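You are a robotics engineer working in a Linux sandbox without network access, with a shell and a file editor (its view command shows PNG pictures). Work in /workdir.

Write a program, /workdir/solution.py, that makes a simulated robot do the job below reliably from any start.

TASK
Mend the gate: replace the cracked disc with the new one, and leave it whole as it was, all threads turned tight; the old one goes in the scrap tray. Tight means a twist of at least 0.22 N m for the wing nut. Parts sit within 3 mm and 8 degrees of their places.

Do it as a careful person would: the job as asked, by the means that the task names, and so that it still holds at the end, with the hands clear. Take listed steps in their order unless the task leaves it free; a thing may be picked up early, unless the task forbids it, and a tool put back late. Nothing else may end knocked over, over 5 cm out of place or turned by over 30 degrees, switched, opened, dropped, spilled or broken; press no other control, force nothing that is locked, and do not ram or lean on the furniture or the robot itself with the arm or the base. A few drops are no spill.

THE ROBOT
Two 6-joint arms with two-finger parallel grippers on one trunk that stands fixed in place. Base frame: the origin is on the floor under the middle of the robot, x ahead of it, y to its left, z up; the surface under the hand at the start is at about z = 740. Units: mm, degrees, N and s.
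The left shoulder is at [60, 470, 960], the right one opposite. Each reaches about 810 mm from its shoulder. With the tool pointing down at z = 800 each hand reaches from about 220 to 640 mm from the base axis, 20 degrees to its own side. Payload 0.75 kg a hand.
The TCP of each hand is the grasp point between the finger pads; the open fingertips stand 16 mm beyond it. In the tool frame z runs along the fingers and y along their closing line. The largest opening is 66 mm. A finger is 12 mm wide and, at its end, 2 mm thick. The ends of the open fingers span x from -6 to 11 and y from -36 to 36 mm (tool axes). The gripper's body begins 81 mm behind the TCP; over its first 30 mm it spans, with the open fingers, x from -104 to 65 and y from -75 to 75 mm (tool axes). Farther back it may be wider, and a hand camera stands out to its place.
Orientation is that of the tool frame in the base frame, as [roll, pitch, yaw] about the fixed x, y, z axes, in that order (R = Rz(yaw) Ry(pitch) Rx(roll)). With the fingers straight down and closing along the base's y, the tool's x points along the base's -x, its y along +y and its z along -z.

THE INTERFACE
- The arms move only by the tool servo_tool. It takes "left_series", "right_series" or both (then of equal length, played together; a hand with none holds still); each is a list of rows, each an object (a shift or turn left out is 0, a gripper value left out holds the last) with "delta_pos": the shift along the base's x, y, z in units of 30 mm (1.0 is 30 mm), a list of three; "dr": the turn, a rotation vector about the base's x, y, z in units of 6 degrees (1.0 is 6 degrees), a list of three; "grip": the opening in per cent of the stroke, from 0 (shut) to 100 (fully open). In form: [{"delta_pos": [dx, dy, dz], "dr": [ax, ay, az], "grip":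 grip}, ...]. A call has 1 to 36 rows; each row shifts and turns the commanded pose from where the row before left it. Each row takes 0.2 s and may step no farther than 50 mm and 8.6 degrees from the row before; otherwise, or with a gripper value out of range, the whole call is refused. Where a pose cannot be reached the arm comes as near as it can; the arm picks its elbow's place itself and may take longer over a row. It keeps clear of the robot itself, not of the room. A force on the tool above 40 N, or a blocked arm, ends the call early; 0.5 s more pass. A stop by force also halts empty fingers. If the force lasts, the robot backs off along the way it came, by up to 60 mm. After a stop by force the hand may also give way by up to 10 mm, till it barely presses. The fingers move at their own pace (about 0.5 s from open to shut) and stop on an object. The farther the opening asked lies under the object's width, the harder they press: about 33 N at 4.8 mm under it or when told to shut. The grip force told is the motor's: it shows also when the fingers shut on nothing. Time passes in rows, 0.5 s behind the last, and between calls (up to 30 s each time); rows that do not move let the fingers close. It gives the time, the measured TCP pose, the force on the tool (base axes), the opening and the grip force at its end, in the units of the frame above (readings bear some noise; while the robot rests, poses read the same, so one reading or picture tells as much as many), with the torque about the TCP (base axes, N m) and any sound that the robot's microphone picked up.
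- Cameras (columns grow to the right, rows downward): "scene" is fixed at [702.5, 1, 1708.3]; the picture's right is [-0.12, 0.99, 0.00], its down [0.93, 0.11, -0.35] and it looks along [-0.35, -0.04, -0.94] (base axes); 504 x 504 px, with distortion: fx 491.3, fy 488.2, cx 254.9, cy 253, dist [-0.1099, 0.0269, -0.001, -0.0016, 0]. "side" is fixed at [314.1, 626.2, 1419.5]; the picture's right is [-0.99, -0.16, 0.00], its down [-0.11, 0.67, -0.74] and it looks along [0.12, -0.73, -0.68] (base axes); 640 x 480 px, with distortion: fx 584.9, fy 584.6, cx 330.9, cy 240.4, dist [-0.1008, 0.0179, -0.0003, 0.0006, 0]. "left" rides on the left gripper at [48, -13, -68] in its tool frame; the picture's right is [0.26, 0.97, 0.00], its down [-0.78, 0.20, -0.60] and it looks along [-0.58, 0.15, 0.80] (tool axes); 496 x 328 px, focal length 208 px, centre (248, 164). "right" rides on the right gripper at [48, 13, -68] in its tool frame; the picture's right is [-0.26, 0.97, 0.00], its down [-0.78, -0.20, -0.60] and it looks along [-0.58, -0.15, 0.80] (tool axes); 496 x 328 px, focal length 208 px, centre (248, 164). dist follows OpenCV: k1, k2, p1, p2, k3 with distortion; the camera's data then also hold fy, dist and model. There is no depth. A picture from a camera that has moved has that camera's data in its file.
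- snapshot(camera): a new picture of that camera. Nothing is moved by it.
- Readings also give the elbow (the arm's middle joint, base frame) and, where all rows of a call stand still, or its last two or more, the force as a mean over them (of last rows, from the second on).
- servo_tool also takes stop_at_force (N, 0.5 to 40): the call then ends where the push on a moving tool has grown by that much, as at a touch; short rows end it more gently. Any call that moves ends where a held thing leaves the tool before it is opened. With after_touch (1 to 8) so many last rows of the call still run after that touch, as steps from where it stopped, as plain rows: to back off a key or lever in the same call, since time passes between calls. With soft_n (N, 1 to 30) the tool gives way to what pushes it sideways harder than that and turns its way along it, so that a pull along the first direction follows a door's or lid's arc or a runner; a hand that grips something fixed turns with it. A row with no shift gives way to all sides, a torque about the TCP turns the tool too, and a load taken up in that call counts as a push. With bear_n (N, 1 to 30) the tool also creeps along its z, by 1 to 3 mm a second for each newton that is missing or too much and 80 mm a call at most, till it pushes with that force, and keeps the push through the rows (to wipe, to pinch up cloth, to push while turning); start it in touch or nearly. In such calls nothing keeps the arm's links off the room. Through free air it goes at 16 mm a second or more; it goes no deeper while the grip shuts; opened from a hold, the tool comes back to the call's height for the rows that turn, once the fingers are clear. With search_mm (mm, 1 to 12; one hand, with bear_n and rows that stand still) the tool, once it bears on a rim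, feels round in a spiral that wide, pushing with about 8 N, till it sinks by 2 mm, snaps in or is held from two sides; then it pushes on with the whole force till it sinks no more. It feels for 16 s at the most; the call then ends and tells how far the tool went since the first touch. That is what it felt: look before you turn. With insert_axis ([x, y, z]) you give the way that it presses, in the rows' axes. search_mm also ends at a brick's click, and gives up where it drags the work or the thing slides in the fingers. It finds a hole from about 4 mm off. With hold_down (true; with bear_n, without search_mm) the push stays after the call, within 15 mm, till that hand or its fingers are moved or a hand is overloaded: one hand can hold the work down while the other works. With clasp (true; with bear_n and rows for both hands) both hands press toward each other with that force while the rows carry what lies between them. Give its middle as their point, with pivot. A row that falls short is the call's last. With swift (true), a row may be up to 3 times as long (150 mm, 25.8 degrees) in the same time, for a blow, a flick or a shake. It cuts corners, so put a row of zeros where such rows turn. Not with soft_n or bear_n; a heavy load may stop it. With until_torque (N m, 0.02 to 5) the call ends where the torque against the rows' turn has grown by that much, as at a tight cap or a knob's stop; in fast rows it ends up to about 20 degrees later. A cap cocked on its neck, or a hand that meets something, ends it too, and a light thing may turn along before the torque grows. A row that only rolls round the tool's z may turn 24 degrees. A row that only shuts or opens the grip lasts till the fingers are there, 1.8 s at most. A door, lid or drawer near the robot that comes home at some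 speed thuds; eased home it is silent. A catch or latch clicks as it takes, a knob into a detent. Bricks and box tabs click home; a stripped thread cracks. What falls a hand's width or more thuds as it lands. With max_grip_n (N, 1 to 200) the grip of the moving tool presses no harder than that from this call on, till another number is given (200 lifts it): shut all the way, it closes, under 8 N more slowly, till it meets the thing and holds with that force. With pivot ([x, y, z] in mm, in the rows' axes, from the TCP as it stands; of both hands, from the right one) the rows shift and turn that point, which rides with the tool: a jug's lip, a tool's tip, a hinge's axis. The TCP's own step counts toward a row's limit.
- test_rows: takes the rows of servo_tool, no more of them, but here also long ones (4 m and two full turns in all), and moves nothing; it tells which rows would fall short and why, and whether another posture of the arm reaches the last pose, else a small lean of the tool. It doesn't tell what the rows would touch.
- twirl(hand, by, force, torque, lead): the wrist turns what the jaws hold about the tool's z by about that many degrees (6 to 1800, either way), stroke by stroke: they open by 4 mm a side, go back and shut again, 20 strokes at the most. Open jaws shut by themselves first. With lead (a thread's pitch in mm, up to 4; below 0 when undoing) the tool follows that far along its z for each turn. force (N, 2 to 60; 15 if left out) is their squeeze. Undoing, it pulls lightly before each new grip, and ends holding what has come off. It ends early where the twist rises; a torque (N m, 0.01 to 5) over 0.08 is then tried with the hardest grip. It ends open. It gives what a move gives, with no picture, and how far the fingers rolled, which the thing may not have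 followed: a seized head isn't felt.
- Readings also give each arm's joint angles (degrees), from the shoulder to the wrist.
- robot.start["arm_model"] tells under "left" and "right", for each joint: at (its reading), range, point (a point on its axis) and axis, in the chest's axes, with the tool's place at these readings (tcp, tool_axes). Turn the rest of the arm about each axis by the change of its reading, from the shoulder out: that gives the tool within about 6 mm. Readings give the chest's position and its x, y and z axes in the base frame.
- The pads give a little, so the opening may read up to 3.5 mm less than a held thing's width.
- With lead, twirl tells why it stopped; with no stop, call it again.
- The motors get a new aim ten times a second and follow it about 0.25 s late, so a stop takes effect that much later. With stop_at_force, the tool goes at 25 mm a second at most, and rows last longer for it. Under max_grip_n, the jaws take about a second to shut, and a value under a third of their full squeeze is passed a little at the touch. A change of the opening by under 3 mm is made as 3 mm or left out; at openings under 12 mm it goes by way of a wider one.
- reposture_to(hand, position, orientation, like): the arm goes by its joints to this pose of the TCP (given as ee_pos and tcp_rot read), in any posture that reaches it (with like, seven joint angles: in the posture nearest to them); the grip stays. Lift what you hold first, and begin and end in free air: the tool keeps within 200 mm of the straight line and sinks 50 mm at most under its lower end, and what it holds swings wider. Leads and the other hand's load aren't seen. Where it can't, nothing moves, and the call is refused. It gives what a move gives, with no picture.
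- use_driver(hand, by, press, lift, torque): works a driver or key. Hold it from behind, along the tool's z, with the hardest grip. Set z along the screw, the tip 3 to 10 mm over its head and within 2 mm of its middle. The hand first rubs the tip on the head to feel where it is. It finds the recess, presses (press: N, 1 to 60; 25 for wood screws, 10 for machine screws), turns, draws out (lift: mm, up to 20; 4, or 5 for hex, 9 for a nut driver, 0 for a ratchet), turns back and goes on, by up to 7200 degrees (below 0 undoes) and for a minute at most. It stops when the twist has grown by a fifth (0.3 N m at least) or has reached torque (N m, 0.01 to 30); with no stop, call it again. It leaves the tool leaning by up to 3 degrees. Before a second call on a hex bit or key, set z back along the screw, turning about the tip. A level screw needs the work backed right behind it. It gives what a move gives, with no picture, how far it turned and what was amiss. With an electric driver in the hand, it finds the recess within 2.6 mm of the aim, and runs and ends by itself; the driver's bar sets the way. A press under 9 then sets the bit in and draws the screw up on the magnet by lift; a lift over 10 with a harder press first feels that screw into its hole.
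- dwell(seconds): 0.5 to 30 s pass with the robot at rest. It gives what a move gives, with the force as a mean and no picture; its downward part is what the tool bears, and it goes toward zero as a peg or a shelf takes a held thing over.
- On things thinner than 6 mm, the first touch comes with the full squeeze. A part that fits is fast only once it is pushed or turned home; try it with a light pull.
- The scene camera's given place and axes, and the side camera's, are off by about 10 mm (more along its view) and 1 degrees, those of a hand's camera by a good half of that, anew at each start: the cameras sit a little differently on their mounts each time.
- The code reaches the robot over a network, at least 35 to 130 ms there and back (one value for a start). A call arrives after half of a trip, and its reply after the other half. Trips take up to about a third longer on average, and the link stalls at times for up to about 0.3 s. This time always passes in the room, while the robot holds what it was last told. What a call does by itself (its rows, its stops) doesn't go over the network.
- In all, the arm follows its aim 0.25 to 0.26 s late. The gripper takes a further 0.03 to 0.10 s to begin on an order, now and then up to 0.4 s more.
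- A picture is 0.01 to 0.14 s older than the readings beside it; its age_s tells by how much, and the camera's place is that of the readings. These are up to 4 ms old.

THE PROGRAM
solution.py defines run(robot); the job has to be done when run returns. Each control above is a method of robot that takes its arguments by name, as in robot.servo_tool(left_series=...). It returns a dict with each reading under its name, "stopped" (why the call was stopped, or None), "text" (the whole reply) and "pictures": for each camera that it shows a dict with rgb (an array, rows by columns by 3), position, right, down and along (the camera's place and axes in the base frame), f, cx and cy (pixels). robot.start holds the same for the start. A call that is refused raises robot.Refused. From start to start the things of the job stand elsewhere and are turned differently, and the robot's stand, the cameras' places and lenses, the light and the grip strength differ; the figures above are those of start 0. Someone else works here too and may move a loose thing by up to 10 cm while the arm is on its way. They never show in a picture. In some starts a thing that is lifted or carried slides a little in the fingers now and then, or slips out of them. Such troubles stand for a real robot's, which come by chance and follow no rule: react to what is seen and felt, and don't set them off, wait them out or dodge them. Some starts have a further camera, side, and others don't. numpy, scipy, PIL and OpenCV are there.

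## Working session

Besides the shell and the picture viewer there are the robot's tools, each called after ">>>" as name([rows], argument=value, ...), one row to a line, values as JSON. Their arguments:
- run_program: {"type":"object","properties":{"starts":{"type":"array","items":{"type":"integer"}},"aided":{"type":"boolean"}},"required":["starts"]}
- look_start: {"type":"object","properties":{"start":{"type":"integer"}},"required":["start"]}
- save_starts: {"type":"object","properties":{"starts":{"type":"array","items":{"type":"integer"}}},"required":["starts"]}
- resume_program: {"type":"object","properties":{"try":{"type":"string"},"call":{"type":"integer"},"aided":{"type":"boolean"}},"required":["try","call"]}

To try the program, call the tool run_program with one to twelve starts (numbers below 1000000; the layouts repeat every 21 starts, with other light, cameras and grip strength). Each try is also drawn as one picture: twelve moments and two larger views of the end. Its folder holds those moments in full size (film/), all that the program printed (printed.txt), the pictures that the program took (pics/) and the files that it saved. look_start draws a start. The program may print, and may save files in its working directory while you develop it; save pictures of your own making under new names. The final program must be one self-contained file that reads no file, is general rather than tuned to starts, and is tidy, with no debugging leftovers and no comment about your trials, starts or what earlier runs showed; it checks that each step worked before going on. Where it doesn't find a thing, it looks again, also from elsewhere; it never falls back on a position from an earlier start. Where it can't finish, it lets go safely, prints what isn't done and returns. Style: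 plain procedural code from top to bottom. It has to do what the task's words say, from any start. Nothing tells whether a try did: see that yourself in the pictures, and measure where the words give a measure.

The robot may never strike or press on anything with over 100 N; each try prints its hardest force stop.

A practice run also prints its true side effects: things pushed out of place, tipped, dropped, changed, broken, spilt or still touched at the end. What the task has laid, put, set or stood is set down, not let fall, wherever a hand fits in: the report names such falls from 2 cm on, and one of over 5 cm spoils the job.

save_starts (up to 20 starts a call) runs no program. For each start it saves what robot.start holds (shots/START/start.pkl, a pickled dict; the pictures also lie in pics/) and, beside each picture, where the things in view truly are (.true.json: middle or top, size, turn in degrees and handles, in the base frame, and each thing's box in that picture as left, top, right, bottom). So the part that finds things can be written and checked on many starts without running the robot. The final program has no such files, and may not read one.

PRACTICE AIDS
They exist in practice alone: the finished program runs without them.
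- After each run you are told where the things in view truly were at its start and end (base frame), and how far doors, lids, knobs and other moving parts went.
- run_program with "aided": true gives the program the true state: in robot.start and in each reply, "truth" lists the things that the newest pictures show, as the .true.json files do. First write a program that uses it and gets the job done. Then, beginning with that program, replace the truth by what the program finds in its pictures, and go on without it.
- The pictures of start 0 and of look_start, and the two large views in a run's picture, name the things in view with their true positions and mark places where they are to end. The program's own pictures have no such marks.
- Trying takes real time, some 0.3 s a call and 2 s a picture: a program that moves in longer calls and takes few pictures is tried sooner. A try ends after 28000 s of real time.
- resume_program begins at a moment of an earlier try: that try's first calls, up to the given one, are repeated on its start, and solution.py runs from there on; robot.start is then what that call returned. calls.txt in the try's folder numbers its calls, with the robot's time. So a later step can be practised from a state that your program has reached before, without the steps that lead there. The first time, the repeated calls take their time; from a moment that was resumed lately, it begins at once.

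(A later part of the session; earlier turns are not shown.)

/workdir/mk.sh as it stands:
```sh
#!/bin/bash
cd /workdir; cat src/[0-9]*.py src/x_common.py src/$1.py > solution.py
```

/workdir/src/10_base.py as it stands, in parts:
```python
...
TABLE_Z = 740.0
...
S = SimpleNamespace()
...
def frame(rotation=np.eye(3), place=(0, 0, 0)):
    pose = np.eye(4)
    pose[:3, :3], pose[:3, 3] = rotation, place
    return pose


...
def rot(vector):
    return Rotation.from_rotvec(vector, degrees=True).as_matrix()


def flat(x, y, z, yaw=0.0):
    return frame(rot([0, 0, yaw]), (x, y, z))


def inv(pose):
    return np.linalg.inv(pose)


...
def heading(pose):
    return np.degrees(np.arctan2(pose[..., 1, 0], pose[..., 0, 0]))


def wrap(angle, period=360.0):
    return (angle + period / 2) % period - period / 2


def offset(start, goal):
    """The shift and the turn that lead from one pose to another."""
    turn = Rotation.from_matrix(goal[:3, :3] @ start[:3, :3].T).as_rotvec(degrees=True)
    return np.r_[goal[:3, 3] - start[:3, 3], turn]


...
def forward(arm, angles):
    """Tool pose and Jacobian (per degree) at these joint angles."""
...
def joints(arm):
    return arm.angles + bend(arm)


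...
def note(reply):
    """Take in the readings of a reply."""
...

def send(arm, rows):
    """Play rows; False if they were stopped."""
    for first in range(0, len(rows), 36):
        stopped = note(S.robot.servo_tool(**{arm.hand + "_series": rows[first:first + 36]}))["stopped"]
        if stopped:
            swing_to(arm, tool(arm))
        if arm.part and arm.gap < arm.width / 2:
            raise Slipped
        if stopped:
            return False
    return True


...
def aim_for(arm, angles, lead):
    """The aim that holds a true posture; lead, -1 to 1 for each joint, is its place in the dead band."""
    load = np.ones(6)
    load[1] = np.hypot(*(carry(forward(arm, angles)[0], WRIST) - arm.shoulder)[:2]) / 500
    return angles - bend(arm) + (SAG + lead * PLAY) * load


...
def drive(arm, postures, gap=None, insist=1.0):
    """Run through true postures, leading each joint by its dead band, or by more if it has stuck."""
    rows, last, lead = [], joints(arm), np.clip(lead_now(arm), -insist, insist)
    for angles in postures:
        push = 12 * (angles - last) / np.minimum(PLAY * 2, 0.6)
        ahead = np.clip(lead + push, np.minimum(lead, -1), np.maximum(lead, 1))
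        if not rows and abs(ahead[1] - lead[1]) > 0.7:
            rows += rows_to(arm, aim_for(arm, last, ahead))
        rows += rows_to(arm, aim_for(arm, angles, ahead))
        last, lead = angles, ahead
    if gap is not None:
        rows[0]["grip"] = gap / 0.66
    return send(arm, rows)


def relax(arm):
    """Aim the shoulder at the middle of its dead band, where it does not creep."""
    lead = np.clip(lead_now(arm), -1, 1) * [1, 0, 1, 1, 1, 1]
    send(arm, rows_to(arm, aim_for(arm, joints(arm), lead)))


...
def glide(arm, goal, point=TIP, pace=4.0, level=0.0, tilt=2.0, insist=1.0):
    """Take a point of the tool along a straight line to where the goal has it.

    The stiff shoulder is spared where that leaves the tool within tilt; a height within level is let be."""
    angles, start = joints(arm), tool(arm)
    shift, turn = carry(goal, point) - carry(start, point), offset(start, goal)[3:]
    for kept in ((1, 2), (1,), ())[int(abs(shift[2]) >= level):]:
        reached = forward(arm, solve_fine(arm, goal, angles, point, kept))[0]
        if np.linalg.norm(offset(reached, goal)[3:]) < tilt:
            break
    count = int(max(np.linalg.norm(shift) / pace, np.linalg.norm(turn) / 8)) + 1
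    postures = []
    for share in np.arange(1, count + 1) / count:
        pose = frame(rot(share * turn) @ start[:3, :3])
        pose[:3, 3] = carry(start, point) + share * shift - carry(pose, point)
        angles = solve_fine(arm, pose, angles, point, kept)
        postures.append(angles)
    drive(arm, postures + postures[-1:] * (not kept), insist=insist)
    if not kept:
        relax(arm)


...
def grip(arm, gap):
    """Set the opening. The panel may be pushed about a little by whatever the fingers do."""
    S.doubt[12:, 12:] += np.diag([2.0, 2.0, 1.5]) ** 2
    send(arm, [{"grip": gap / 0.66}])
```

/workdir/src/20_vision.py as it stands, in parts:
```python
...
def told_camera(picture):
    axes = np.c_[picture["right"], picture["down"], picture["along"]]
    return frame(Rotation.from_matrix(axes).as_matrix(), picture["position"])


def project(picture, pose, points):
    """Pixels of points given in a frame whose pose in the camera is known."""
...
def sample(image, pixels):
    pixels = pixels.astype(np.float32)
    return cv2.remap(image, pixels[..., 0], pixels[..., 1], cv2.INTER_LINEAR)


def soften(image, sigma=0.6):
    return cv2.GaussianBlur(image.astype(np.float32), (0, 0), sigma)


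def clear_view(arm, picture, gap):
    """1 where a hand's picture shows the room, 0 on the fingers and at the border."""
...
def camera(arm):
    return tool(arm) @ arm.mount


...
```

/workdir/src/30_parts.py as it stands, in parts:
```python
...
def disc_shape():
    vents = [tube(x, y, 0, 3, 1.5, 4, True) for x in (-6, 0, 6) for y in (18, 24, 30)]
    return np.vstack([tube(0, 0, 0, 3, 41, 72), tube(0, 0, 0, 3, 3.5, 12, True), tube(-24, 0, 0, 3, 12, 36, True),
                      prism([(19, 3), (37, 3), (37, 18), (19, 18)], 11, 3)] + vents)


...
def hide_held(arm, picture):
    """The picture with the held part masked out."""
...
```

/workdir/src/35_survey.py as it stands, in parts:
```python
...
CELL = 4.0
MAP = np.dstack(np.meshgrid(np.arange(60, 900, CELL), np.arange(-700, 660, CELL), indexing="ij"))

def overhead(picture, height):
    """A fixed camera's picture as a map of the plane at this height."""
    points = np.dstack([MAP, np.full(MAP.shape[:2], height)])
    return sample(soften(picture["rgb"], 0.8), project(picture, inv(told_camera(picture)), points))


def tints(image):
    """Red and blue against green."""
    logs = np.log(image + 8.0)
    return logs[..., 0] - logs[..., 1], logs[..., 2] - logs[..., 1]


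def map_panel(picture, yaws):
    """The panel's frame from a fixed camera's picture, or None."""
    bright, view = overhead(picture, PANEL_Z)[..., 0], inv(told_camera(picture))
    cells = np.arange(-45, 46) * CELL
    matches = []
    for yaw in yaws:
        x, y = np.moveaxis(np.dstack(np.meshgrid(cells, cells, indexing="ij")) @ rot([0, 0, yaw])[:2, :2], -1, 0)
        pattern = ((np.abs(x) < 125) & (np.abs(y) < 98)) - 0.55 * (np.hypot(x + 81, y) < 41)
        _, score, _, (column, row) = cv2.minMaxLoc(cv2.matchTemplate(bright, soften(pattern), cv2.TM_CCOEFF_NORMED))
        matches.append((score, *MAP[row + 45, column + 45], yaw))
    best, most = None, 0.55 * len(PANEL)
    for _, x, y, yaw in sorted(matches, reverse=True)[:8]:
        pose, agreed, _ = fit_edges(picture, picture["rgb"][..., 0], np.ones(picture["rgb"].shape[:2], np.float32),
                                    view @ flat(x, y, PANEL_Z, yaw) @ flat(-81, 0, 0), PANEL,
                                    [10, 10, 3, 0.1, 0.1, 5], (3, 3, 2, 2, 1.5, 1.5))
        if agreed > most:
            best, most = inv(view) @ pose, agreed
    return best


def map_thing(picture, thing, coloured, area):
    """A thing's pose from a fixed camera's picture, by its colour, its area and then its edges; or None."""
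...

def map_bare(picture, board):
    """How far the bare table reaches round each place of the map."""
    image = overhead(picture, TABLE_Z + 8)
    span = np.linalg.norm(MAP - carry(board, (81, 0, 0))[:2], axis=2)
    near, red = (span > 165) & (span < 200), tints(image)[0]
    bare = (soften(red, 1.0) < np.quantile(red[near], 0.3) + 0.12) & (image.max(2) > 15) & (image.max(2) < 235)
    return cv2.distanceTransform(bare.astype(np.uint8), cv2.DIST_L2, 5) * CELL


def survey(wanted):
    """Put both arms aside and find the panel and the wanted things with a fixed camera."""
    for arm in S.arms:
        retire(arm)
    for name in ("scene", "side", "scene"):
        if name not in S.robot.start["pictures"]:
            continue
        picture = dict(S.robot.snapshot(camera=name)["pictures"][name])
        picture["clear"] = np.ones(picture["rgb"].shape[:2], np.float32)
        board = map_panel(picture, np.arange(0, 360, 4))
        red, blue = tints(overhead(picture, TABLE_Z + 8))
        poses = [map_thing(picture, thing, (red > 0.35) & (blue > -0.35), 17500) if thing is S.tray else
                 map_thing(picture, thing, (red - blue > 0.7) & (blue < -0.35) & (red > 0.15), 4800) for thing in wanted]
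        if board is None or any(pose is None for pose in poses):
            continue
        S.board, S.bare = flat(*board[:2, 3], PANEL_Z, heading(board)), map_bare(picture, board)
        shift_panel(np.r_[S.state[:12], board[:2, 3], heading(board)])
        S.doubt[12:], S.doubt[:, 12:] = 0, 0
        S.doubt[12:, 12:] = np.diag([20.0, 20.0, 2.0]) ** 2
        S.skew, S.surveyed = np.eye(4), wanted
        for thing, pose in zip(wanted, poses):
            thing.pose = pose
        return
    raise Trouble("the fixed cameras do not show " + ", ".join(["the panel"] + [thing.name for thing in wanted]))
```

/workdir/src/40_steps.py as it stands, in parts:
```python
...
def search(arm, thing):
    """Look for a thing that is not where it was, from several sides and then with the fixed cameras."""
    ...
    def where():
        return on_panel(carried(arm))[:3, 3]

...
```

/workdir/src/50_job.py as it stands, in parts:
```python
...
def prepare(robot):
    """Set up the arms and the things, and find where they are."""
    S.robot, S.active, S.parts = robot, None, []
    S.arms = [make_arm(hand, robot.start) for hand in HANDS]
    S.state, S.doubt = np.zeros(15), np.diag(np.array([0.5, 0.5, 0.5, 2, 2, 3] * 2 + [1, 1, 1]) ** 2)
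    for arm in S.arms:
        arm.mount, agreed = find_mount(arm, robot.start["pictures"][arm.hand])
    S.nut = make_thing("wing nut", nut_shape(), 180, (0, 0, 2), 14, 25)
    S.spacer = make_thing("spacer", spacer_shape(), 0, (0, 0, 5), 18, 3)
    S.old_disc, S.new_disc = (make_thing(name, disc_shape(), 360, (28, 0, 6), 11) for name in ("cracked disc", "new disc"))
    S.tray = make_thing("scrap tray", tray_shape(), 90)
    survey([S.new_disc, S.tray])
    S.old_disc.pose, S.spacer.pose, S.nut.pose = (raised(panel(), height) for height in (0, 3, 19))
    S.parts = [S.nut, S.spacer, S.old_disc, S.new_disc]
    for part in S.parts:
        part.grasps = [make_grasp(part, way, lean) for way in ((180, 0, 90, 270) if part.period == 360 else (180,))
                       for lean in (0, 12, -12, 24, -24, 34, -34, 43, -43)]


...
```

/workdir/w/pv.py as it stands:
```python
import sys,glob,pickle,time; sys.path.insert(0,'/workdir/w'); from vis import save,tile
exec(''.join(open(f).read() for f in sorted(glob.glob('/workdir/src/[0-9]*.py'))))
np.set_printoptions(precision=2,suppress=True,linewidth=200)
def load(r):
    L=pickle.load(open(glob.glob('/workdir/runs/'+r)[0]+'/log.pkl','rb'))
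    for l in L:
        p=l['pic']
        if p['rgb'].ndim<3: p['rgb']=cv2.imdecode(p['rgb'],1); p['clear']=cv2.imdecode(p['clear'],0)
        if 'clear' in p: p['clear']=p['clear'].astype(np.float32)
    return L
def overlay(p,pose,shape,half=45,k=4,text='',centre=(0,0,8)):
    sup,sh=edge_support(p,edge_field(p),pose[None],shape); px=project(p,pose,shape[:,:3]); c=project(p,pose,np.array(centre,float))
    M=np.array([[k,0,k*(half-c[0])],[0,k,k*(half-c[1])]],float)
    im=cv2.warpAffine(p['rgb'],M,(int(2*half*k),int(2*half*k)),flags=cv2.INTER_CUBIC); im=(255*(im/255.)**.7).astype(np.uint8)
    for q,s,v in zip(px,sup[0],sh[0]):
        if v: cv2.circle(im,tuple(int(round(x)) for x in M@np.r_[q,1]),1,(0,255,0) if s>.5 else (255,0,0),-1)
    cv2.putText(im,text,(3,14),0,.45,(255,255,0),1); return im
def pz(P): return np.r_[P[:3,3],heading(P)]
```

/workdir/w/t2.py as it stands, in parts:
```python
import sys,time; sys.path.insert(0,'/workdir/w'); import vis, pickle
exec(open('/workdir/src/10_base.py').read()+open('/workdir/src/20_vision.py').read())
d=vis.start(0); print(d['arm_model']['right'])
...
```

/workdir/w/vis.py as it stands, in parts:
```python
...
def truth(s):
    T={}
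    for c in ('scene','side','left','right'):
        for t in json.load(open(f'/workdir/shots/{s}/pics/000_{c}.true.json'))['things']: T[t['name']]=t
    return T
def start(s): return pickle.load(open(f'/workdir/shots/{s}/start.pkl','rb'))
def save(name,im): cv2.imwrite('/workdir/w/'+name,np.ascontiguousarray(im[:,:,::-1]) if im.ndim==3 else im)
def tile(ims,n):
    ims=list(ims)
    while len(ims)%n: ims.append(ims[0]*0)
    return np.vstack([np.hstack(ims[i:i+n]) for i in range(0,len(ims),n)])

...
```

```bash
cd /workdir; cat runs/*/trace.txt 2>/dev/null | grep ">>>" | sed 's/[0-9.]\+/N/g' | sort | uniq -c | sort -rn | head; grep -h -B3 -A6 ">>>" runs/022_start3/trace.txt | head -60 | cut -c1-260; sed -n 1,6p runs/022_start3/calls.txt | cut -c1-200
```

```text
      5    >>>  None | left hand out of reach, approached as far as the arm can: row N (row N: the arm would meet the robot's body; short by N mm and N degrees)
      4    >>>  None | left hand out of reach, approached as far as the arm can: row N (row N: the arm is stretched; short by N mm and N degrees)
      4    >>>  None | left hand out of reach, approached as far as the arm can: row N (row N: joint N at its end (N is at the shoulder); short by N mm and N degrees)
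      2    >>>  None | right hand out of reach, approached as far as the arm can: row N (row N: the arm would meet the robot's body; short by N mm and N degrees)
      2    >>>  None | left hand out of reach, approached as far as the arm can: row N (row N: the arm can't take that pose from this posture; short by N mm and N degrees)
       watch 73 + (20, 62, 74) [425.5 -18.1 -75.6] TW 431 -18 740 y-77 t0 q1.02/1.02 at [13.2 -26.5 134.5 23.7 7.0] T 13 -28 127 y23 t9
 406 #338 travel    l [45.4 8.2 77.5] tilt [0.3 0.1] yaw 133 gap 10.8 Fz 0.4 Tz 0.0 part [26.5 29.1 66.8 -45.9 6.7]
       watch 74 + (0, 88, 113) [426.1 -18.0 -75.6] TW 431 -18 740 y-77 t0 q1.03/1.05 at [26.2 27.7 66.3 -45.7 7.4] T 25 29 59 y-47 t9
   >>>  None | left hand out of reach, approached as far as the arm can: row 20 (row 20: the arm would meet the robot's body; short by 7.0 mm and 0.0 degrees)
   >>>  None | left hand out of reach, approached as far as the arm can: row 1 (row 1: the arm would meet the robot's body; short by 47.0 mm and 1.0 degrees)
   >>>  None | left hand out of reach, approached as far as the arm can: row 1 (row 1: the arm would meet the robot's body; short by 43.0 mm and 2.0 degrees)
 413 #342 glide     l [-279.0 -139.9 16.8] tilt [-1.4 3.3] yaw 164 gap 10.8 Fz -4.6 Tz -0.05 part [-306.3 -132.0 7.3 -14.4 5.0]
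       watch 75 NO (5, 0, 51) [426.1 -18.0 -75.6] TW 431 -18 740 y-77 t0 q1.10/1.32 at [-307.6 -131.2 8.5 -15.5 1.9] T -302 -136 9 y-16 t2
 417 #345 lift      l [-275.0 -138.0 45.9] tilt [-1.4 2.3] yaw 164 gap 10.9 Fz -8.2 Tz -0.04 part [-303.4 -129.3 37.1 -15.7 1.0]
 424 #347 travel    l [32.3 -0.2 53.9] tilt [-1.1 0.3] yaw 180 gap 10.9 Fz -1.5 Tz 0.0 part [2.8 0.5 44.2 0.3 0.9]
       watch 76 NO (12, 59, 82) [426.1 -18.0 -75.6] TW 431 -18 740 y-77 t0 q0.69/1.21 at [5.9 0.5 38.3 0.8 12.6] T 4 0 28 y0 t14
== find_panel left
--
       watch 77 + (20, 70, 82) [425.4 -16.8 -75.6] TW 431 -18 740 y-77 t0 q1.04/1.06 at [20.1 -26.1 132.4 23.4 14.6] T 18 -28 120 y22 t16
 432 #353 travel    l [49.0 7.7 81.2] tilt [-0.3 -1.4] yaw 133 gap 10.8 Fz 0.5 Tz -0.01 part [31.9 27.2 64.7 -46.0 14.2]
       watch 78 + (0, 102, 128) [425.7 -17.4 -75.6] TW 431 -18 740 y-77 t0 q1.15/1.15 at [30.8 27.2 64.4 -45.9 14.5] T 28 29 52 y-47 t16
   >>>  None | left hand out of reach, approached as far as the arm can: row 1 (row 1: joint 2 at its end (1 is at the shoulder); short by 9.0 mm and 1.0 degrees)
 436 #356 travel    l [38.5 2.7 79.2] tilt [-0.3 9.1] yaw 179 gap 10.8 Fz 2.1 Tz 0.07 part [10.1 4.4 67.5 -0.3 4.5]
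       watch 79 NO (12, 66, 95) [425.7 -17.4 -75.6] TW 431 -18 740 y-77 t0 q1.12/1.12 at [10.1 4.3 67.5 -0.1 4.5] T 5 1 61 y-1 t6
== find_panel left
 439 #359 travel    l [35.9 -20.1 126.4] tilt [-0.4 0.2] yaw -157 gap 10.8 Fz 0.1 Tz -0.02 part [11.3 -29.8 110.6 24.2 12.7]
       watch 80 + (20, 80, 100) [425.8 -16.8 -75.7] TW 431 -18 740 y-77 t0 q1.05/1.07 at [12.3 -30.0 110.4 23.8 12.3] T 10 -32 100 y23 t14
 444 #362 travel    l [43.0 5.8 70.5] tilt [0.1 -0.0] yaw 133 gap 10.8 Fz 0.3 Tz 0.01 part [25.5 25.5 54.5 -46.1 12.6]
--
       watch 92 + (20, 70, 89) [425.3 -17.0 -75.9] TW 431 -18 740 y-77 t0 q1.10/1.11 at [14.9 -27.6 116.6 23.5 12.5] T 13 -29 106 y23 t14
 494 #399 travel    l [45.4 7.3 76.0] tilt [0.3 -0.2] yaw 133 gap 10.8 Fz -0.6 Tz 0.05 part [27.7 26.7 60.0 -46.3 12.5]
       watch 93 + (0, 93, 118) [425.5 -17.3 -76.0] TW 431 -18 740 y-77 t0 q1.14/1.13 at [27.2 26.5 59.9 -46.1 12.8] T 25 28 49 y-47 t14
   >>>  None | left hand out of reach, approached as far as the arm can: row 15 (row 15: the arm would meet the robot's body; short by 15.0 mm and 0.0 degrees)
   >>>  None | left hand out of reach, approached as far as the arm can: row 8 (row 8: the arm can't take that pose from this posture; short by 9.0 mm and 1.0 degrees)
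   >>>  None | left hand out of reach, approached as far as the arm can: row 1 (row 1: the arm can't take that pose from this posture; short by 40.0 mm and 4.0 degrees)
   >>>  None | left hand out of reach, approached as far as the arm can: row 1 (row 1: the arm is stretched; short by 38.0 mm and 6.0 degrees)
 508 #405 glide     l [105.4 63.3 373.0] tilt [-10.4 -53.4] yaw 74 gap 10.8 Fz -0.8 Tz 0.21 part [126.1 79.8 357.4 -119.8 77.3]
       watch 94 NO (5, 4, 22) [425.5 -17.3 -76.0] TW 425 -10 740 y-76 t0 q0.90/1.31 at [123.0 83.7 358.1 -111.7 74.3] T 120 88 302 y-113 t74
   >>>  None | left hand out of reach, approached as far as the arm can: row 1 (row 1: the arm is stretched; short by 7.0 mm and 1.0 degrees)
 560 #415 glide     l [39.9 12.9 78.5] tilt [7.3 -15.2] yaw 159 gap 10.8 Fz -2.2 Tz 0.0 part [17.6 23.8 60.4 -21.2 21.8]
       watch 95 NO (5, 32, 55) [425.5 -17.3 -76.0] TW 425 -10 740 y-76 t0 q1.13/1.15 at [17.6 23.6 60.4 -21.0 21.9] T 24 29 40 y-22 t23
 570 #419 glide     l [70.6 29.0 72.5] tilt [7.3 -14.6] yaw 159 gap 10.8 Fz -2.2 Tz -0.01 part [48.1 39.8 54.6 -21.1 21.3]
       watch 96 NO (5, 22, 36) [425.5 -17.3 -76.0] TW 425 -10 740 y-76 t0 q1.18/1.18 at [48.1 39.8 54.6 -21.0 21.6] T 54 44 34 y-22 t22
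 586 #423 glide     l [63.2 19.9 70.8] tilt [7.0 -14.1] yaw 159 gap 10.8 Fz -2.6 Tz -0.07 part [40.6 30.7 53.1 -21.0 21.1]
       watch 97 NO (5, 29, 41) [425.5 -17.3 -76.0] TW 426 -11 740 y-76 t0 q1.15/1.15 at [40.2 30.6 53.4 -20.4 19.8] T 45 35 36 y-22 t19
--
       watch 100 + (20, 75, 75) [426.5 -17.7 -75.6] TW 430 -15 740 y-76 t0 q1.17/1.19 at [57.1 13.5 162.6 3.5 21.8] T 55 13 142 y2 t21
 612 #437 travel    l [86.4 26.8 145.4] tilt [-8.0 -20.7] yaw 111 gap 10.8 Fz 0.1 Tz 0.07 part [78.9 51.3 127.4 -67.8 22.9]
       watch 101 + (5, 56, 58) [430.8 -19.2 -74.4] TW 430 -15 740 y-76 t0 q1.22/1.21 at [72.7 46.9 114.0 -67.4 21.7] T 70 49 93 y-68 t22
   >>>  None | left hand out of reach, approached as far as the arm can: row 1 (row 1: the arm is stretched; short by 23.0 mm and 5.0 degrees)
   >>>  None | left hand out of reach, approached as far as the arm can: row 1 (row 1: the arm is stretched; short by 8.0 mm and 6.0 degrees)
 614 #440 travel    l [81.2 22.4 133.1] tilt [-9.7 -20.1] yaw 110 gap 10.8 Fz 0.9 Tz 0.04 part [74.3 46.7 114.7 -69.5 22.8]
       watch 102 + (5, 59, 61) [428.6 -19.9 -75.0] TW 430 -15 740 y-76 t0 q1.22/1.21 at [77.7 50.5 128.3 -69.7 23.4] T 76 53 105 y-71 t23
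 619 #443 travel    l [32.6 4.5 45.2] tilt [-0.7 -2.8] yaw 177 gap 10.8 Fz -0.3 Tz 0.0 part [3.0 6.0 35.1 -2.5 2.1]
       watch 103 NO (12, 54, 79) [428.6 -19.9 -75.0] TW 430 -15 740 y-76 t0 q1.10/1.19 at [3.1 6.0 35.0 -2.4 1.7] T 5 7 32 y-4 t3
== find_panel left
 623 #446 travel    l [37.7 -13.8 126.8] tilt [0.6 -1.6] yaw -160 gap 10.8 Fz -1.8 Tz -0.04 part [9.8 -24.0 117.2 20.8 0.6]
--
       watch 115 + (20, 60, 73) [424.0 -19.6 -75.6] TW 430 -15 740 y-76 t0 q1.07/1.07 at [14.7 -21.3 118.8 20.9 6.4] T 14 -21 113 y20 t8
 679 #485 travel    l [43.6 15.1 74.1] tilt [-1.0 -1.6] yaw 130 gap 10.8 Fz 0.2 Tz -0.03 part [25.5 36.5 60.9 -48.5 6.2]
       watch 116 + (0, 87, 112) [424.1 -19.0 -75.5] TW 430 -15 740 y-76 t0 q1.06/1.05 at [25.8 36.4 61.4 -48.5 6.0] T 24 38 56 y-50 t7
   >>>  None | left hand out of reach, approached as far as the arm can: row 24 (row 24: the arm would meet the robot's body; short by 22.0 mm and 0.0 degrees)
 688 #488 glide     l [-26.8 0.8 38.3] tilt [-0.7 0.0] yaw 172 gap 10.8 Fz 1.0 Tz -0.04 part [-55.1 4.5 26.0 -6.5 4.1]
       watch 117 NO (5, 59, 92) [424.1 -19.0 -75.5] TW 413 -8 740 y-71 t0 q1.44/1.45 at [-55.2 4.6 26.1 -6.9 3.8] T -44 29 23 y-13 t5
   >>>  None | left hand out of reach, approached as far as the arm can: row 3 (row 3: joint 2 at its end (1 is at the shoulder); short by 33.0 mm and 0.0 degrees)
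1 2.1 s reposture_to
2 4.1 s reposture_to
3 4.2 s snapshot
4 7.1 s reposture_to
5 7.2 s snapshot
6 10.3 s servo_tool
```

```bash
cd /workdir; python - <<'E'
def sub(p,a,b,n=1):
    s=open(p).read(); assert s.count(a)>=1,(p,a); open(p,'w').write(s.replace(a,b) if n==0 else s.replace(a,b,n))
B,V,P,U,L,T,J=('src/'+x for x in ('10_base.py','20_vision.py','30_parts.py','35_survey.py','38_plan.py','40_steps.py','50_job.py'))
sub(B,'''def send(arm, rows):
    """Play rows; False if they were stopped."""
    for first in range(0, len(rows), 36):
        stopped = note(S.robot.servo_tool(**{arm.hand + "_series": rows[first:first + 36]}))["stopped"]
        if stopped:
''','''def send(arm, rows, gap=None):
    """Play rows, the fingers going to a new opening meanwhile; False if the rows were cut short."""
    if gap is not None:
        rows[0]["grip"] = gap / 0.66
    for first in range(0, len(rows), 36):
        reply = note(S.robot.servo_tool(**{arm.hand + "_series": rows[first:first + 36]}))
        stopped = reply["stopped"] or "out of reach" in reply["text"]
        if stopped:
''')
sub(B,'''    if gap is not None:
        rows[0]["grip"] = gap / 0.66
    return send(arm, rows)


def relax(arm):''','''    return send(arm, rows, gap)


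def relax(arm, gap=None):''')
sub(B,"aim_for(arm, joints(arm), lead)))\n","aim_for(arm, joints(arm), lead)), gap)\n")
sub(B,'''send(arm, [{"grip": gap / 0.66}])''','''send(arm, [{}], gap)''')
sub(B,'''        if np.linalg.norm(offset(reached, goal)[3:]) < tilt:
''','''        miss = offset(reached @ frame(place=point), goal @ frame(place=point))
        if np.linalg.norm(miss[3:]) < tilt and np.linalg.norm(miss[:2]) < 0.5 and np.linalg.norm(shift) < 25:
''')
sub(B,'''    drive(arm, postures + postures[-1:] * (not kept), insist=insist)
''','''    drive(arm, postures + postures[-1:] * (not kept), insist=insist)
''')
sub(U,'''def overhead(picture, height):
    """A fixed camera's picture as a map of the plane at this height."""
    points = np.dstack([MAP, np.full(MAP.shape[:2], height)])
    return sample(soften(picture["rgb"], 0.8), project(picture, inv(told_camera(picture)), points))
''','''def map_pixels(picture, eye, height):
    """Where each place of the map, at this height, lies in a picture taken from the pose eye."""
    return project(picture, inv(eye), np.dstack([MAP, np.full(MAP.shape[:2], height)]))


def overhead(picture, height):
    """A fixed camera's picture as a map of the plane at this height."""
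    return sample(soften(picture["rgb"], 0.8), map_pixels(picture, told_camera(picture), height))


def oblong(length, width, yaw, size):
    """A square piece of map, so many cells to each side, with an oblong about its middle."""
    places = np.moveaxis(np.mgrid[-size:size + 1, -size:size + 1], 0, -1) * CELL @ rot([0, 0, yaw])[:2, :2]
    return (np.abs(places) < [length / 2, width / 2]).all(2), places
''')
sub(U,'''    cells = np.arange(-45, 46) * CELL
    matches = []
    for yaw in yaws:
        x, y = np.moveaxis(np.dstack(np.meshgrid(cells, cells, indexing="ij")) @ rot([0, 0, yaw])[:2, :2], -1, 0)
        pattern = ((np.abs(x) < 125) & (np.abs(y) < 98)) - 0.55 * (np.hypot(x + 81, y) < 41)
''','''    matches = []
    for yaw in range(0, 360, 4):
        inside, places = oblong(250, 196, yaw, 45)
        pattern = inside - 0.55 * (np.linalg.norm(places + [81, 0], axis=2) < 41)
''')
sub(U,"def map_panel(picture, yaws):","def map_panel(picture):")
sub(U,"map_panel(picture, np.arange(0, 360, 4))","map_panel(picture)")
sub(U,'''def map_bare(''','''def spot_tray(arm, picture):
    """Measure the tray by its red in a hand's picture; a part of it in view is enough."""
    pixels = map_pixels(picture, camera(arm), TABLE_Z + 27)
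    red, blue = tints(sample(soften(picture["rgb"]), pixels))
    votes = np.where((red > 0.35) & (blue > -0.35), 1.0, -1.0) * (sample(picture["clear"], pixels) > 0.99)
    away, fits = np.linalg.norm(MAP - S.tray.pose[:2, 3], axis=2), []
    for turn in range(-45, 45, 5):
        scores = cv2.filter2D(votes, -1, 1.0 * oblong(130, 130, heading(S.tray.pose) + turn, 24)[0])
        scores -= np.where(away < 135, 0.25 * away + 0.3 * abs(turn), np.inf)
        fits.append((scores.max(), *MAP.reshape(-1, 2)[scores.argmax()], heading(S.tray.pose) + turn))
    score, x, y, yaw = max(fits)
    S.quality = score / max(1, (votes[np.linalg.norm(MAP - [x, y], axis=2) < 120] > 0).sum())
    if score < max(40, 0.6 * (votes[np.linalg.norm(MAP - [x, y], axis=2) < 120] > 0).sum()):
        return False
    S.tray.pose = flat(x, y, TABLE_Z, yaw)
    return True


def map_bare(''')
sub(J,'''    S.state, S.doubt = np.zeros(15), np.diag(np.array([0.5, 0.5, 0.5, 2, 2, 3] * 2 + [1, 1, 1]) ** 2)
    for arm in S.arms:
''','''    S.state, S.doubt = np.zeros(15), np.zeros((15, 15))
    for arm in S.arms:
        spread = inv(forward(arm, arm.angles)[1]) * [3, 3, 2, 2.2, 2.2, 2.5]
        S.doubt[arm.span, arm.span] = spread @ spread.T
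''')
E
cat > w/g9.py <<'E'
from pv import *
shapes={'cracked disc':disc_shape()}
for r in sys.argv[1:]:
    L=load(r)
    for i,l in enumerate(L):
        if l['part']!='cracked disc' or 'scrap tray' not in l['truth'] or 'cracked disc' not in l['truth']: continue
        t=l['truth']['scrap tray']; d=l['truth']['cracked disc']; est=l['tool']@l['held']; err=est[:2,3]-d['centre'][:2]
        if np.hypot(*(est[:2,3]-t['centre'][:2]))>150: continue
        arm=SimpleNamespace(part=SimpleNamespace(shape=shapes[l['part']]),mount=l['mount'],held=l['held'])
        p=hide_held(arm,dict(l['pic'],clear=clear_view(arm,l['pic'],l['gap']))); globals()['camera']=lambda a:l['cam']
        import pv; pv.camera=lambda a:l['cam']; out=[]
        for off in ((0,0,0),(20,-20,5),(-70,70,20),(100,0,-30),(0,-100,0)):
            S.tray=SimpleNamespace(pose=flat(t['centre'][0]+off[0],t['centre'][1]+off[1],740,t['yaw']+off[2]))
            ok=spot_tray(arm,p); e=S.tray.pose[:2,3]-t['centre'][:2]-err
            out.append('%s q%.2f %4.0f %4.0f %3.0f'%('+' if ok else '-',S.quality,*e,wrap(heading(S.tray.pose)-t['yaw'],90)))
        print(r,i,'z%.0f'%est[2,3],est[:2,3]-err-t['centre'][:2],' | '.join(out))
E
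cd w; python g9.py 021_start0 022_start{1,2,3,5,9,17}; python - <<'E'
import sys; sys.path.insert(0,'/workdir/w')
from vis import *
print([round((truth(s)['cracked disc']['yaw']-truth(s)['nuc end panel']['yaw']+180)%360-180) for s in range(40)])
print([round((truth(s)['wing nut']['yaw']-truth(s)['nuc end panel']['yaw']+180)%360-180) for s in range(40)])
E
```

```text
021_start0 46 z787 [7. 9.] + q0.87   -3   -1   0 | + q0.85   -3   -1   0 | + q0.76   -3   -1   0 | + q0.75   -3   -1   0 | + q0.79   -3   -1   0
021_start0 47 z787 [-1. -1.] + q0.88   -2   -0   0 | + q0.85   -2   -0   0 | + q0.75   -2   -0   0 | + q0.73   -2   -0   0 | + q0.78   -2   -0   0
021_start0 48 z747 [-3.  1.] + q0.94   -3   -1   0 | + q0.92   -3   -1   0 | + q0.85   -3   -1   0 | + q0.84   -3   -1   0 | + q0.87   -3   -1   0
022_start1 47 z788 [-14. -18.] + q0.99    1   -1   0 | + q0.95    1   -1   0 | + q0.82    1   -1   0 | + q0.81    1   -1   0 | + q0.85    1   -1   0
022_start1 48 z796 [-51.   8.] + q0.98   -0   -1   0 | + q0.95   -0   -1   0 | + q0.87   -0   -1   0 | + q0.86   -0   -1   0 | + q0.89   -0   -1   0
022_start1 49 z841 [-69. -42.] + q0.92    1    3   5 | + q0.91    1    3   5 | + q0.80    1    7  10 | + q0.78    1    3   5 | + q0.79    1    3   5
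022_start1 50 z840 [-10.  40.] + q0.95    2   -3   0 | + q0.92    2   -3   0 | + q0.80    2   -3   0 | + q0.80    2   -3   0 | + q0.83    2   -3   0
022_start1 51 z790 [3. 0.] + q0.96    0   -4   0 | + q0.93    0   -4   0 | + q0.84    0   -4   0 | + q0.83    0   -4   0 | + q0.86    0   -4   0
022_start1 52 z753 [ 0. -1.] + q0.97    0   -5   0 | + q0.95    0   -5   0 | + q0.88    0   -1   0 | + q0.87    0   -5   0 | + q0.89    0   -5   0
022_start2 45 z788 [ 6. -1.] + q0.69   -2   -3   0 | + q0.64   -2   -3   0 | - q0.53  -65   66  20 | - q0.48  105   -4 -30 | - q0.55    5 -104   0
022_start2 46 z787 [ 0. -8.] + q0.80   -3    1   0 | + q0.74   -3    1   0 | + q0.63   -3    1   0 | - q0.59  104   -4 -30 | + q0.65   -3  -11   0
022_start2 47 z753 [ 1. -2.] + q0.87   -3   -3   0 | + q0.83   -3   -3   0 | + q0.75   -3   -3   0 | + q0.72   -3   -3   0 | + q0.77   -3   -3   0
022_start3 48 z787 [-17.   3.] + q0.98    1   -0   0 | + q0.96    1   -0   0 | + q0.85    1   -0   0 | + q0.85    1   -0   0 | + q0.89    1   -0   0
022_start3 49 z791 [-1.  3.] + q0.90   -2   -1   0 | + q0.87    2   -1   0 | + q0.77   -2   -1   0 | + q0.77    2   -1   0 | + q0.81   -2   -1   0
022_start3 50 z753 [-2.  1.] + q0.96   -2   -1   0 | + q0.94   -2   -1   0 | + q0.86   -2   -1   0 | + q0.86   -2   -1   0 | + q0.89   -2   -1   0
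022_start5 49 z788 [  7. -17.] + q0.88   -0   -2   0 | + q0.84   -0   -2   0 | + q0.77   -0   -2   0 | + q0.73   -0   -2   0 | + q0.77   -0   -2   0
022_start5 50 z789 [-2. -1.] + q0.90    1    3   0 | + q0.87    1    3   0 | + q0.80    1    3   0 | + q0.76    1    3   0 | + q0.80    1    3   0
022_start5 51 z751 [-1. -2.] + q0.96    1    3   0 | + q0.94    1    3   0 | + q0.88    1    3   0 | + q0.85    1    3   0 | + q0.88    1    3   0
022_start9 47 z787 [ 0. -1.] - q0.44   -3   16   0 | - q0.43   17   -4   5 | - q0.18  -73   86  20 | - q0.19   97   16 -30 | - q0.28   -3  -84   0
022_start9 48 z752 [-3. -3.] + q0.70    1   -1  -5 | + q0.71    1   -1   5 | - q0.57  -72   86  20 | - q0.56   98   16 -30 | + q0.61    1   -1  -5
022_start17 49 z788 [-17. -22.] + q0.94   -2    5   5 | + q0.92   -2    5   5 | + q0.86   -2   17   5 | + q0.80   -2    5   5 | + q0.83   -2    5   5
022_start17 50 z795 [-53.   3.] + q0.94   -3    2   0 | + q0.91   -3    2   0 | + q0.86   -3    2   0 | + q0.83   -3    2   0 | + q0.86   -3    2   0
022_start17 51 z835 [-73. -47.] + q0.83   -2   -8   5 | + q0.80   -2   -8   5 | + q0.70   -2   -4  10 | + q0.65   -2   -8   5 | + q0.70   -2   -8   5
022_start17 52 z837 [-10.  34.] + q0.91    0    5   0 | + q0.87    0    1   5 | + q0.80    0    5   0 | + q0.74    0    5   0 | + q0.78    0    5   0
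022_start17 53 z789 [-90.  39.] + q0.89    7    2   0 | + q0.84    7    6   5 | + q0.79  -29    2   5 | + q0.69    7    2   0 | + q0.73  -29    2   5
022_start17 54 z793 [-131.   53.] + q0.93    0    2   0 | + q0.89    0   -2   5 | + q0.81   -4  -10  15 | + q0.75    0    2   0 | + q0.80    0    2   0
[0, 0, 0, 0, 0, 0, 0, 0, 0, 0, 0, 0, 0, 0, 0, 0, 0, 0, 0, 0, 0, 0, 0, 0, 0, 0, 0, 0, 0, 0, 0, 0, 0, 0, 0, 0, 0, 0, 0, 0]
[0, 0, 0, 0, 0, 0, 0, 0, 0, 0, 0, 0, 0, 0, 0, 0, 0, 0, 0, 0, 0, 0, 0, 0, 0, 0, 0, 0, 0, 0, 0, 0, 0, 0, 0, 0, 0, 0, 0, 0]
```

```bash
cd /workdir/w; python - <<'E'
from pv import *
ims=[]
for r,i in (('022_start9',47),('022_start9',48),('022_start2',45),('022_start2',46)):
    l=load(r)[i]
    arm=SimpleNamespace(part=SimpleNamespace(shape=disc_shape()),mount=l['mount'],held=l['held'])
    p=hide_held(arm,dict(l['pic'],clear=clear_view(arm,l['pic'],l['gap'])))
    red,blue=tints(soften(p['rgb'])); im=p['rgb'].copy(); m=(red>.35)&(blue>-.35)
    im[p['clear']<.5]//=3; im[m&(p['clear']>.5)&((np.indices(m.shape).sum(0)%4)==0)]=(255,255,0); ims.append(im)
save('m.png',tile(ims,2))
E
```

```text
(no output)
```

View /workdir/w/m.png

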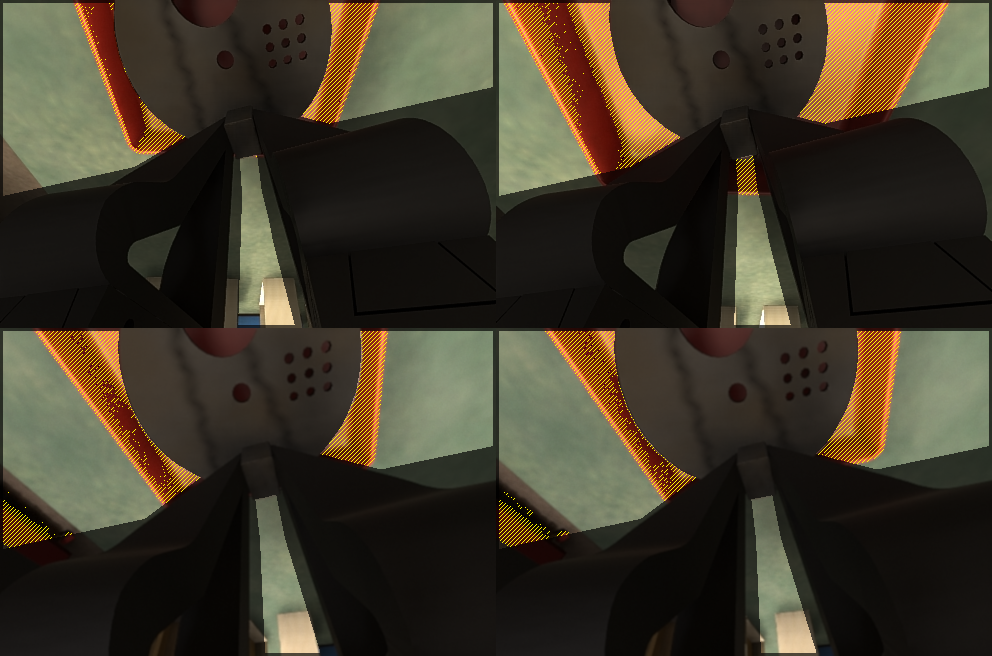

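```bash
cd /workdir; cat > w/ed.py <<'E'
def sub(p,a,b,n=1):
    p='/workdir/'+p; s=open(p).read(); assert s.count(a)>=1,(p,a); open(p,'w').write(s.replace(a,b) if n==0 else s.replace(a,b,n))
def func(p,name,new):
    import re
    p='/workdir/'+p; s=open(p).read(); m=re.search(r'^def %s\(.*?(?=^\S|\Z)'%name,s[:],re.S|re.M)
    i=s.index('def %s('%name) if s.startswith('def %s('%name) else s.index('\ndef %s('%name)+1
    m=re.search(r'\n\n\n(?=\S)',s[i:]); j=i+m.start()+1 if m else len(s)
    if new: open(p,'w').write(s[:i]+new.strip('\n')+'\n'+s[j:])
    else: open(p,'w').write(s[:i]+s[j+2:])
B,V,P,U,L,T,J=('src/'+x for x in ('10_base.py','20_vision.py','30_parts.py','35_survey.py','38_plan.py','40_steps.py','50_job.py'))
X='src/x_common.py'
E
cd w; python - <<'E'
from ed import *
func(U,'spot_tray','''
def spot_tray(arm, picture):
    """Measure the tray by its red in a hand's picture; a part of it in view is enough."""
    pixels = map_pixels(picture, camera(arm), TABLE_Z + 27)
    votes = (2.0 * is_red(sample(soften(picture["rgb"]), pixels)) - 1) * (sample(picture["clear"], pixels) > 0.99)
    away, fits = np.linalg.norm(MAP - S.tray.pose[:2, 3], axis=2), []
    for turn in range(-45, 45, 5):
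        scores = cv2.filter2D(votes, -1, 1.0 * oblong(130, 130, heading(S.tray.pose) + turn, 24)[0])
        merits = scores - np.where(away < 135, 0.25 * away + 0.3 * abs(turn), np.inf)
        fits.append((merits.max(), scores.flat[merits.argmax()], *MAP.reshape(-1, 2)[merits.argmax()], turn))
    _, score, x, y, turn = max(fits)
    S.quality = score / max(1, (votes[np.linalg.norm(MAP - [x, y], axis=2) < 110] > 0).sum())
    if score < max(40, 0.6 * (votes[np.linalg.norm(MAP - [x, y], axis=2) < 110] > 0).sum()):
        return False
    S.tray.pose = flat(x, y, TABLE_Z, heading(S.tray.pose) + turn)
    return True
''')
sub(U,'''def map_panel(''','''def is_red(image):
    red, blue = tints(image)
    return (red > 0.35) & (red + blue > 0.2)


def is_orange(image):
    red, blue = tints(image)
    return (red > 0.15) & (blue < -0.35) & (red - blue > 0.7)


def map_panel(''')
sub(U,'''        red, blue = tints(overhead(picture, TABLE_Z + 8))
        poses = [map_thing(picture, thing, (red > 0.35) & (blue > -0.35), 17500) if thing is S.tray else
                 map_thing(picture, thing, (red - blue > 0.7) & (blue < -0.35) & (red > 0.15), 4800) for thing in wanted]
''','''        image = overhead(picture, TABLE_Z + 8)
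        poses = [map_thing(picture, thing, is_red(image), 17500) if thing is S.tray else
                 map_thing(picture, thing, is_orange(image), 4800) for thing in wanted]
''')
E
python g9.py 022_start{2,9,17} | cut -c1-150
```

```text
022_start2 45 z788 [ 6. -1.] + q0.92   -2   -3   0 | + q0.92   -2   -3   0 | + q0.92   -2    5   0 | + q0.92   -2   -3   0 | + q0.92   -2   -3   0
022_start2 46 z787 [ 0. -8.] + q0.91   -3   -7   5 | + q0.91   -3   -7   5 | + q0.91   -3   -7   5 | + q0.91   -3   -7   5 | + q0.91   -3   -7   5
022_start2 47 z753 [ 1. -2.] + q0.96   -3   -3   0 | + q0.96   -3   -3   0 | + q0.96   -3   -3   0 | + q0.96   -3   -3   0 | + q0.96   -3   -3   0
022_start9 47 z787 [ 0. -1.] + q0.98    0   -1  -5 | + q0.98    0   -1  -5 | + q0.98    0   -1  -5 | + q0.98    0   -1  -5 | + q0.98    0   -1  -5
022_start9 48 z752 [-3. -3.] + q0.99    1   -1   0 | + q0.99    1   -1   0 | + q0.99    1   -1   0 | + q0.99    1   -1   0 | + q0.99    1   -1   0
022_start17 49 z788 [-17. -22.] + q0.98   -2    5   5 | + q0.98   -2    5   5 | + q0.97   -2   13   5 | + q0.98   -2    5   5 | + q0.98   -2    5   5
022_start17 50 z795 [-53.   3.] + q0.98   -3    2   0 | + q0.98   -3    2   0 | + q0.98   -3    2   0 | + q0.98   -3    2   0 | + q0.98   -3    2   0
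022_start17 51 z835 [-73. -47.] + q0.96   -2    4   5 | + q0.96   -2    4   5 | + q0.96   -2    4   5 | + q0.96   -2    4   5 | + q0.96   -2    4   5
022_start17 52 z837 [-10.  34.] + q0.95    0    5   0 | + q0.94    0    1   5 | + q0.95    0    5   0 | + q0.95    0    5   0 | + q0.95    0    5   0
022_start17 53 z789 [-90.  39.] + q0.96    7    2   0 | + q0.96    7    6   5 | + q0.98  -29    2   5 | + q0.96    7    2   0 | + q0.98  -29    2   5
022_start17 54 z793 [-131.   53.] + q0.94    0    2   0 | + q0.95    0   -6  10 | + q0.95   -4  -10  15 | + q0.97   12  -14  25 | + q0.94    0    2   
```

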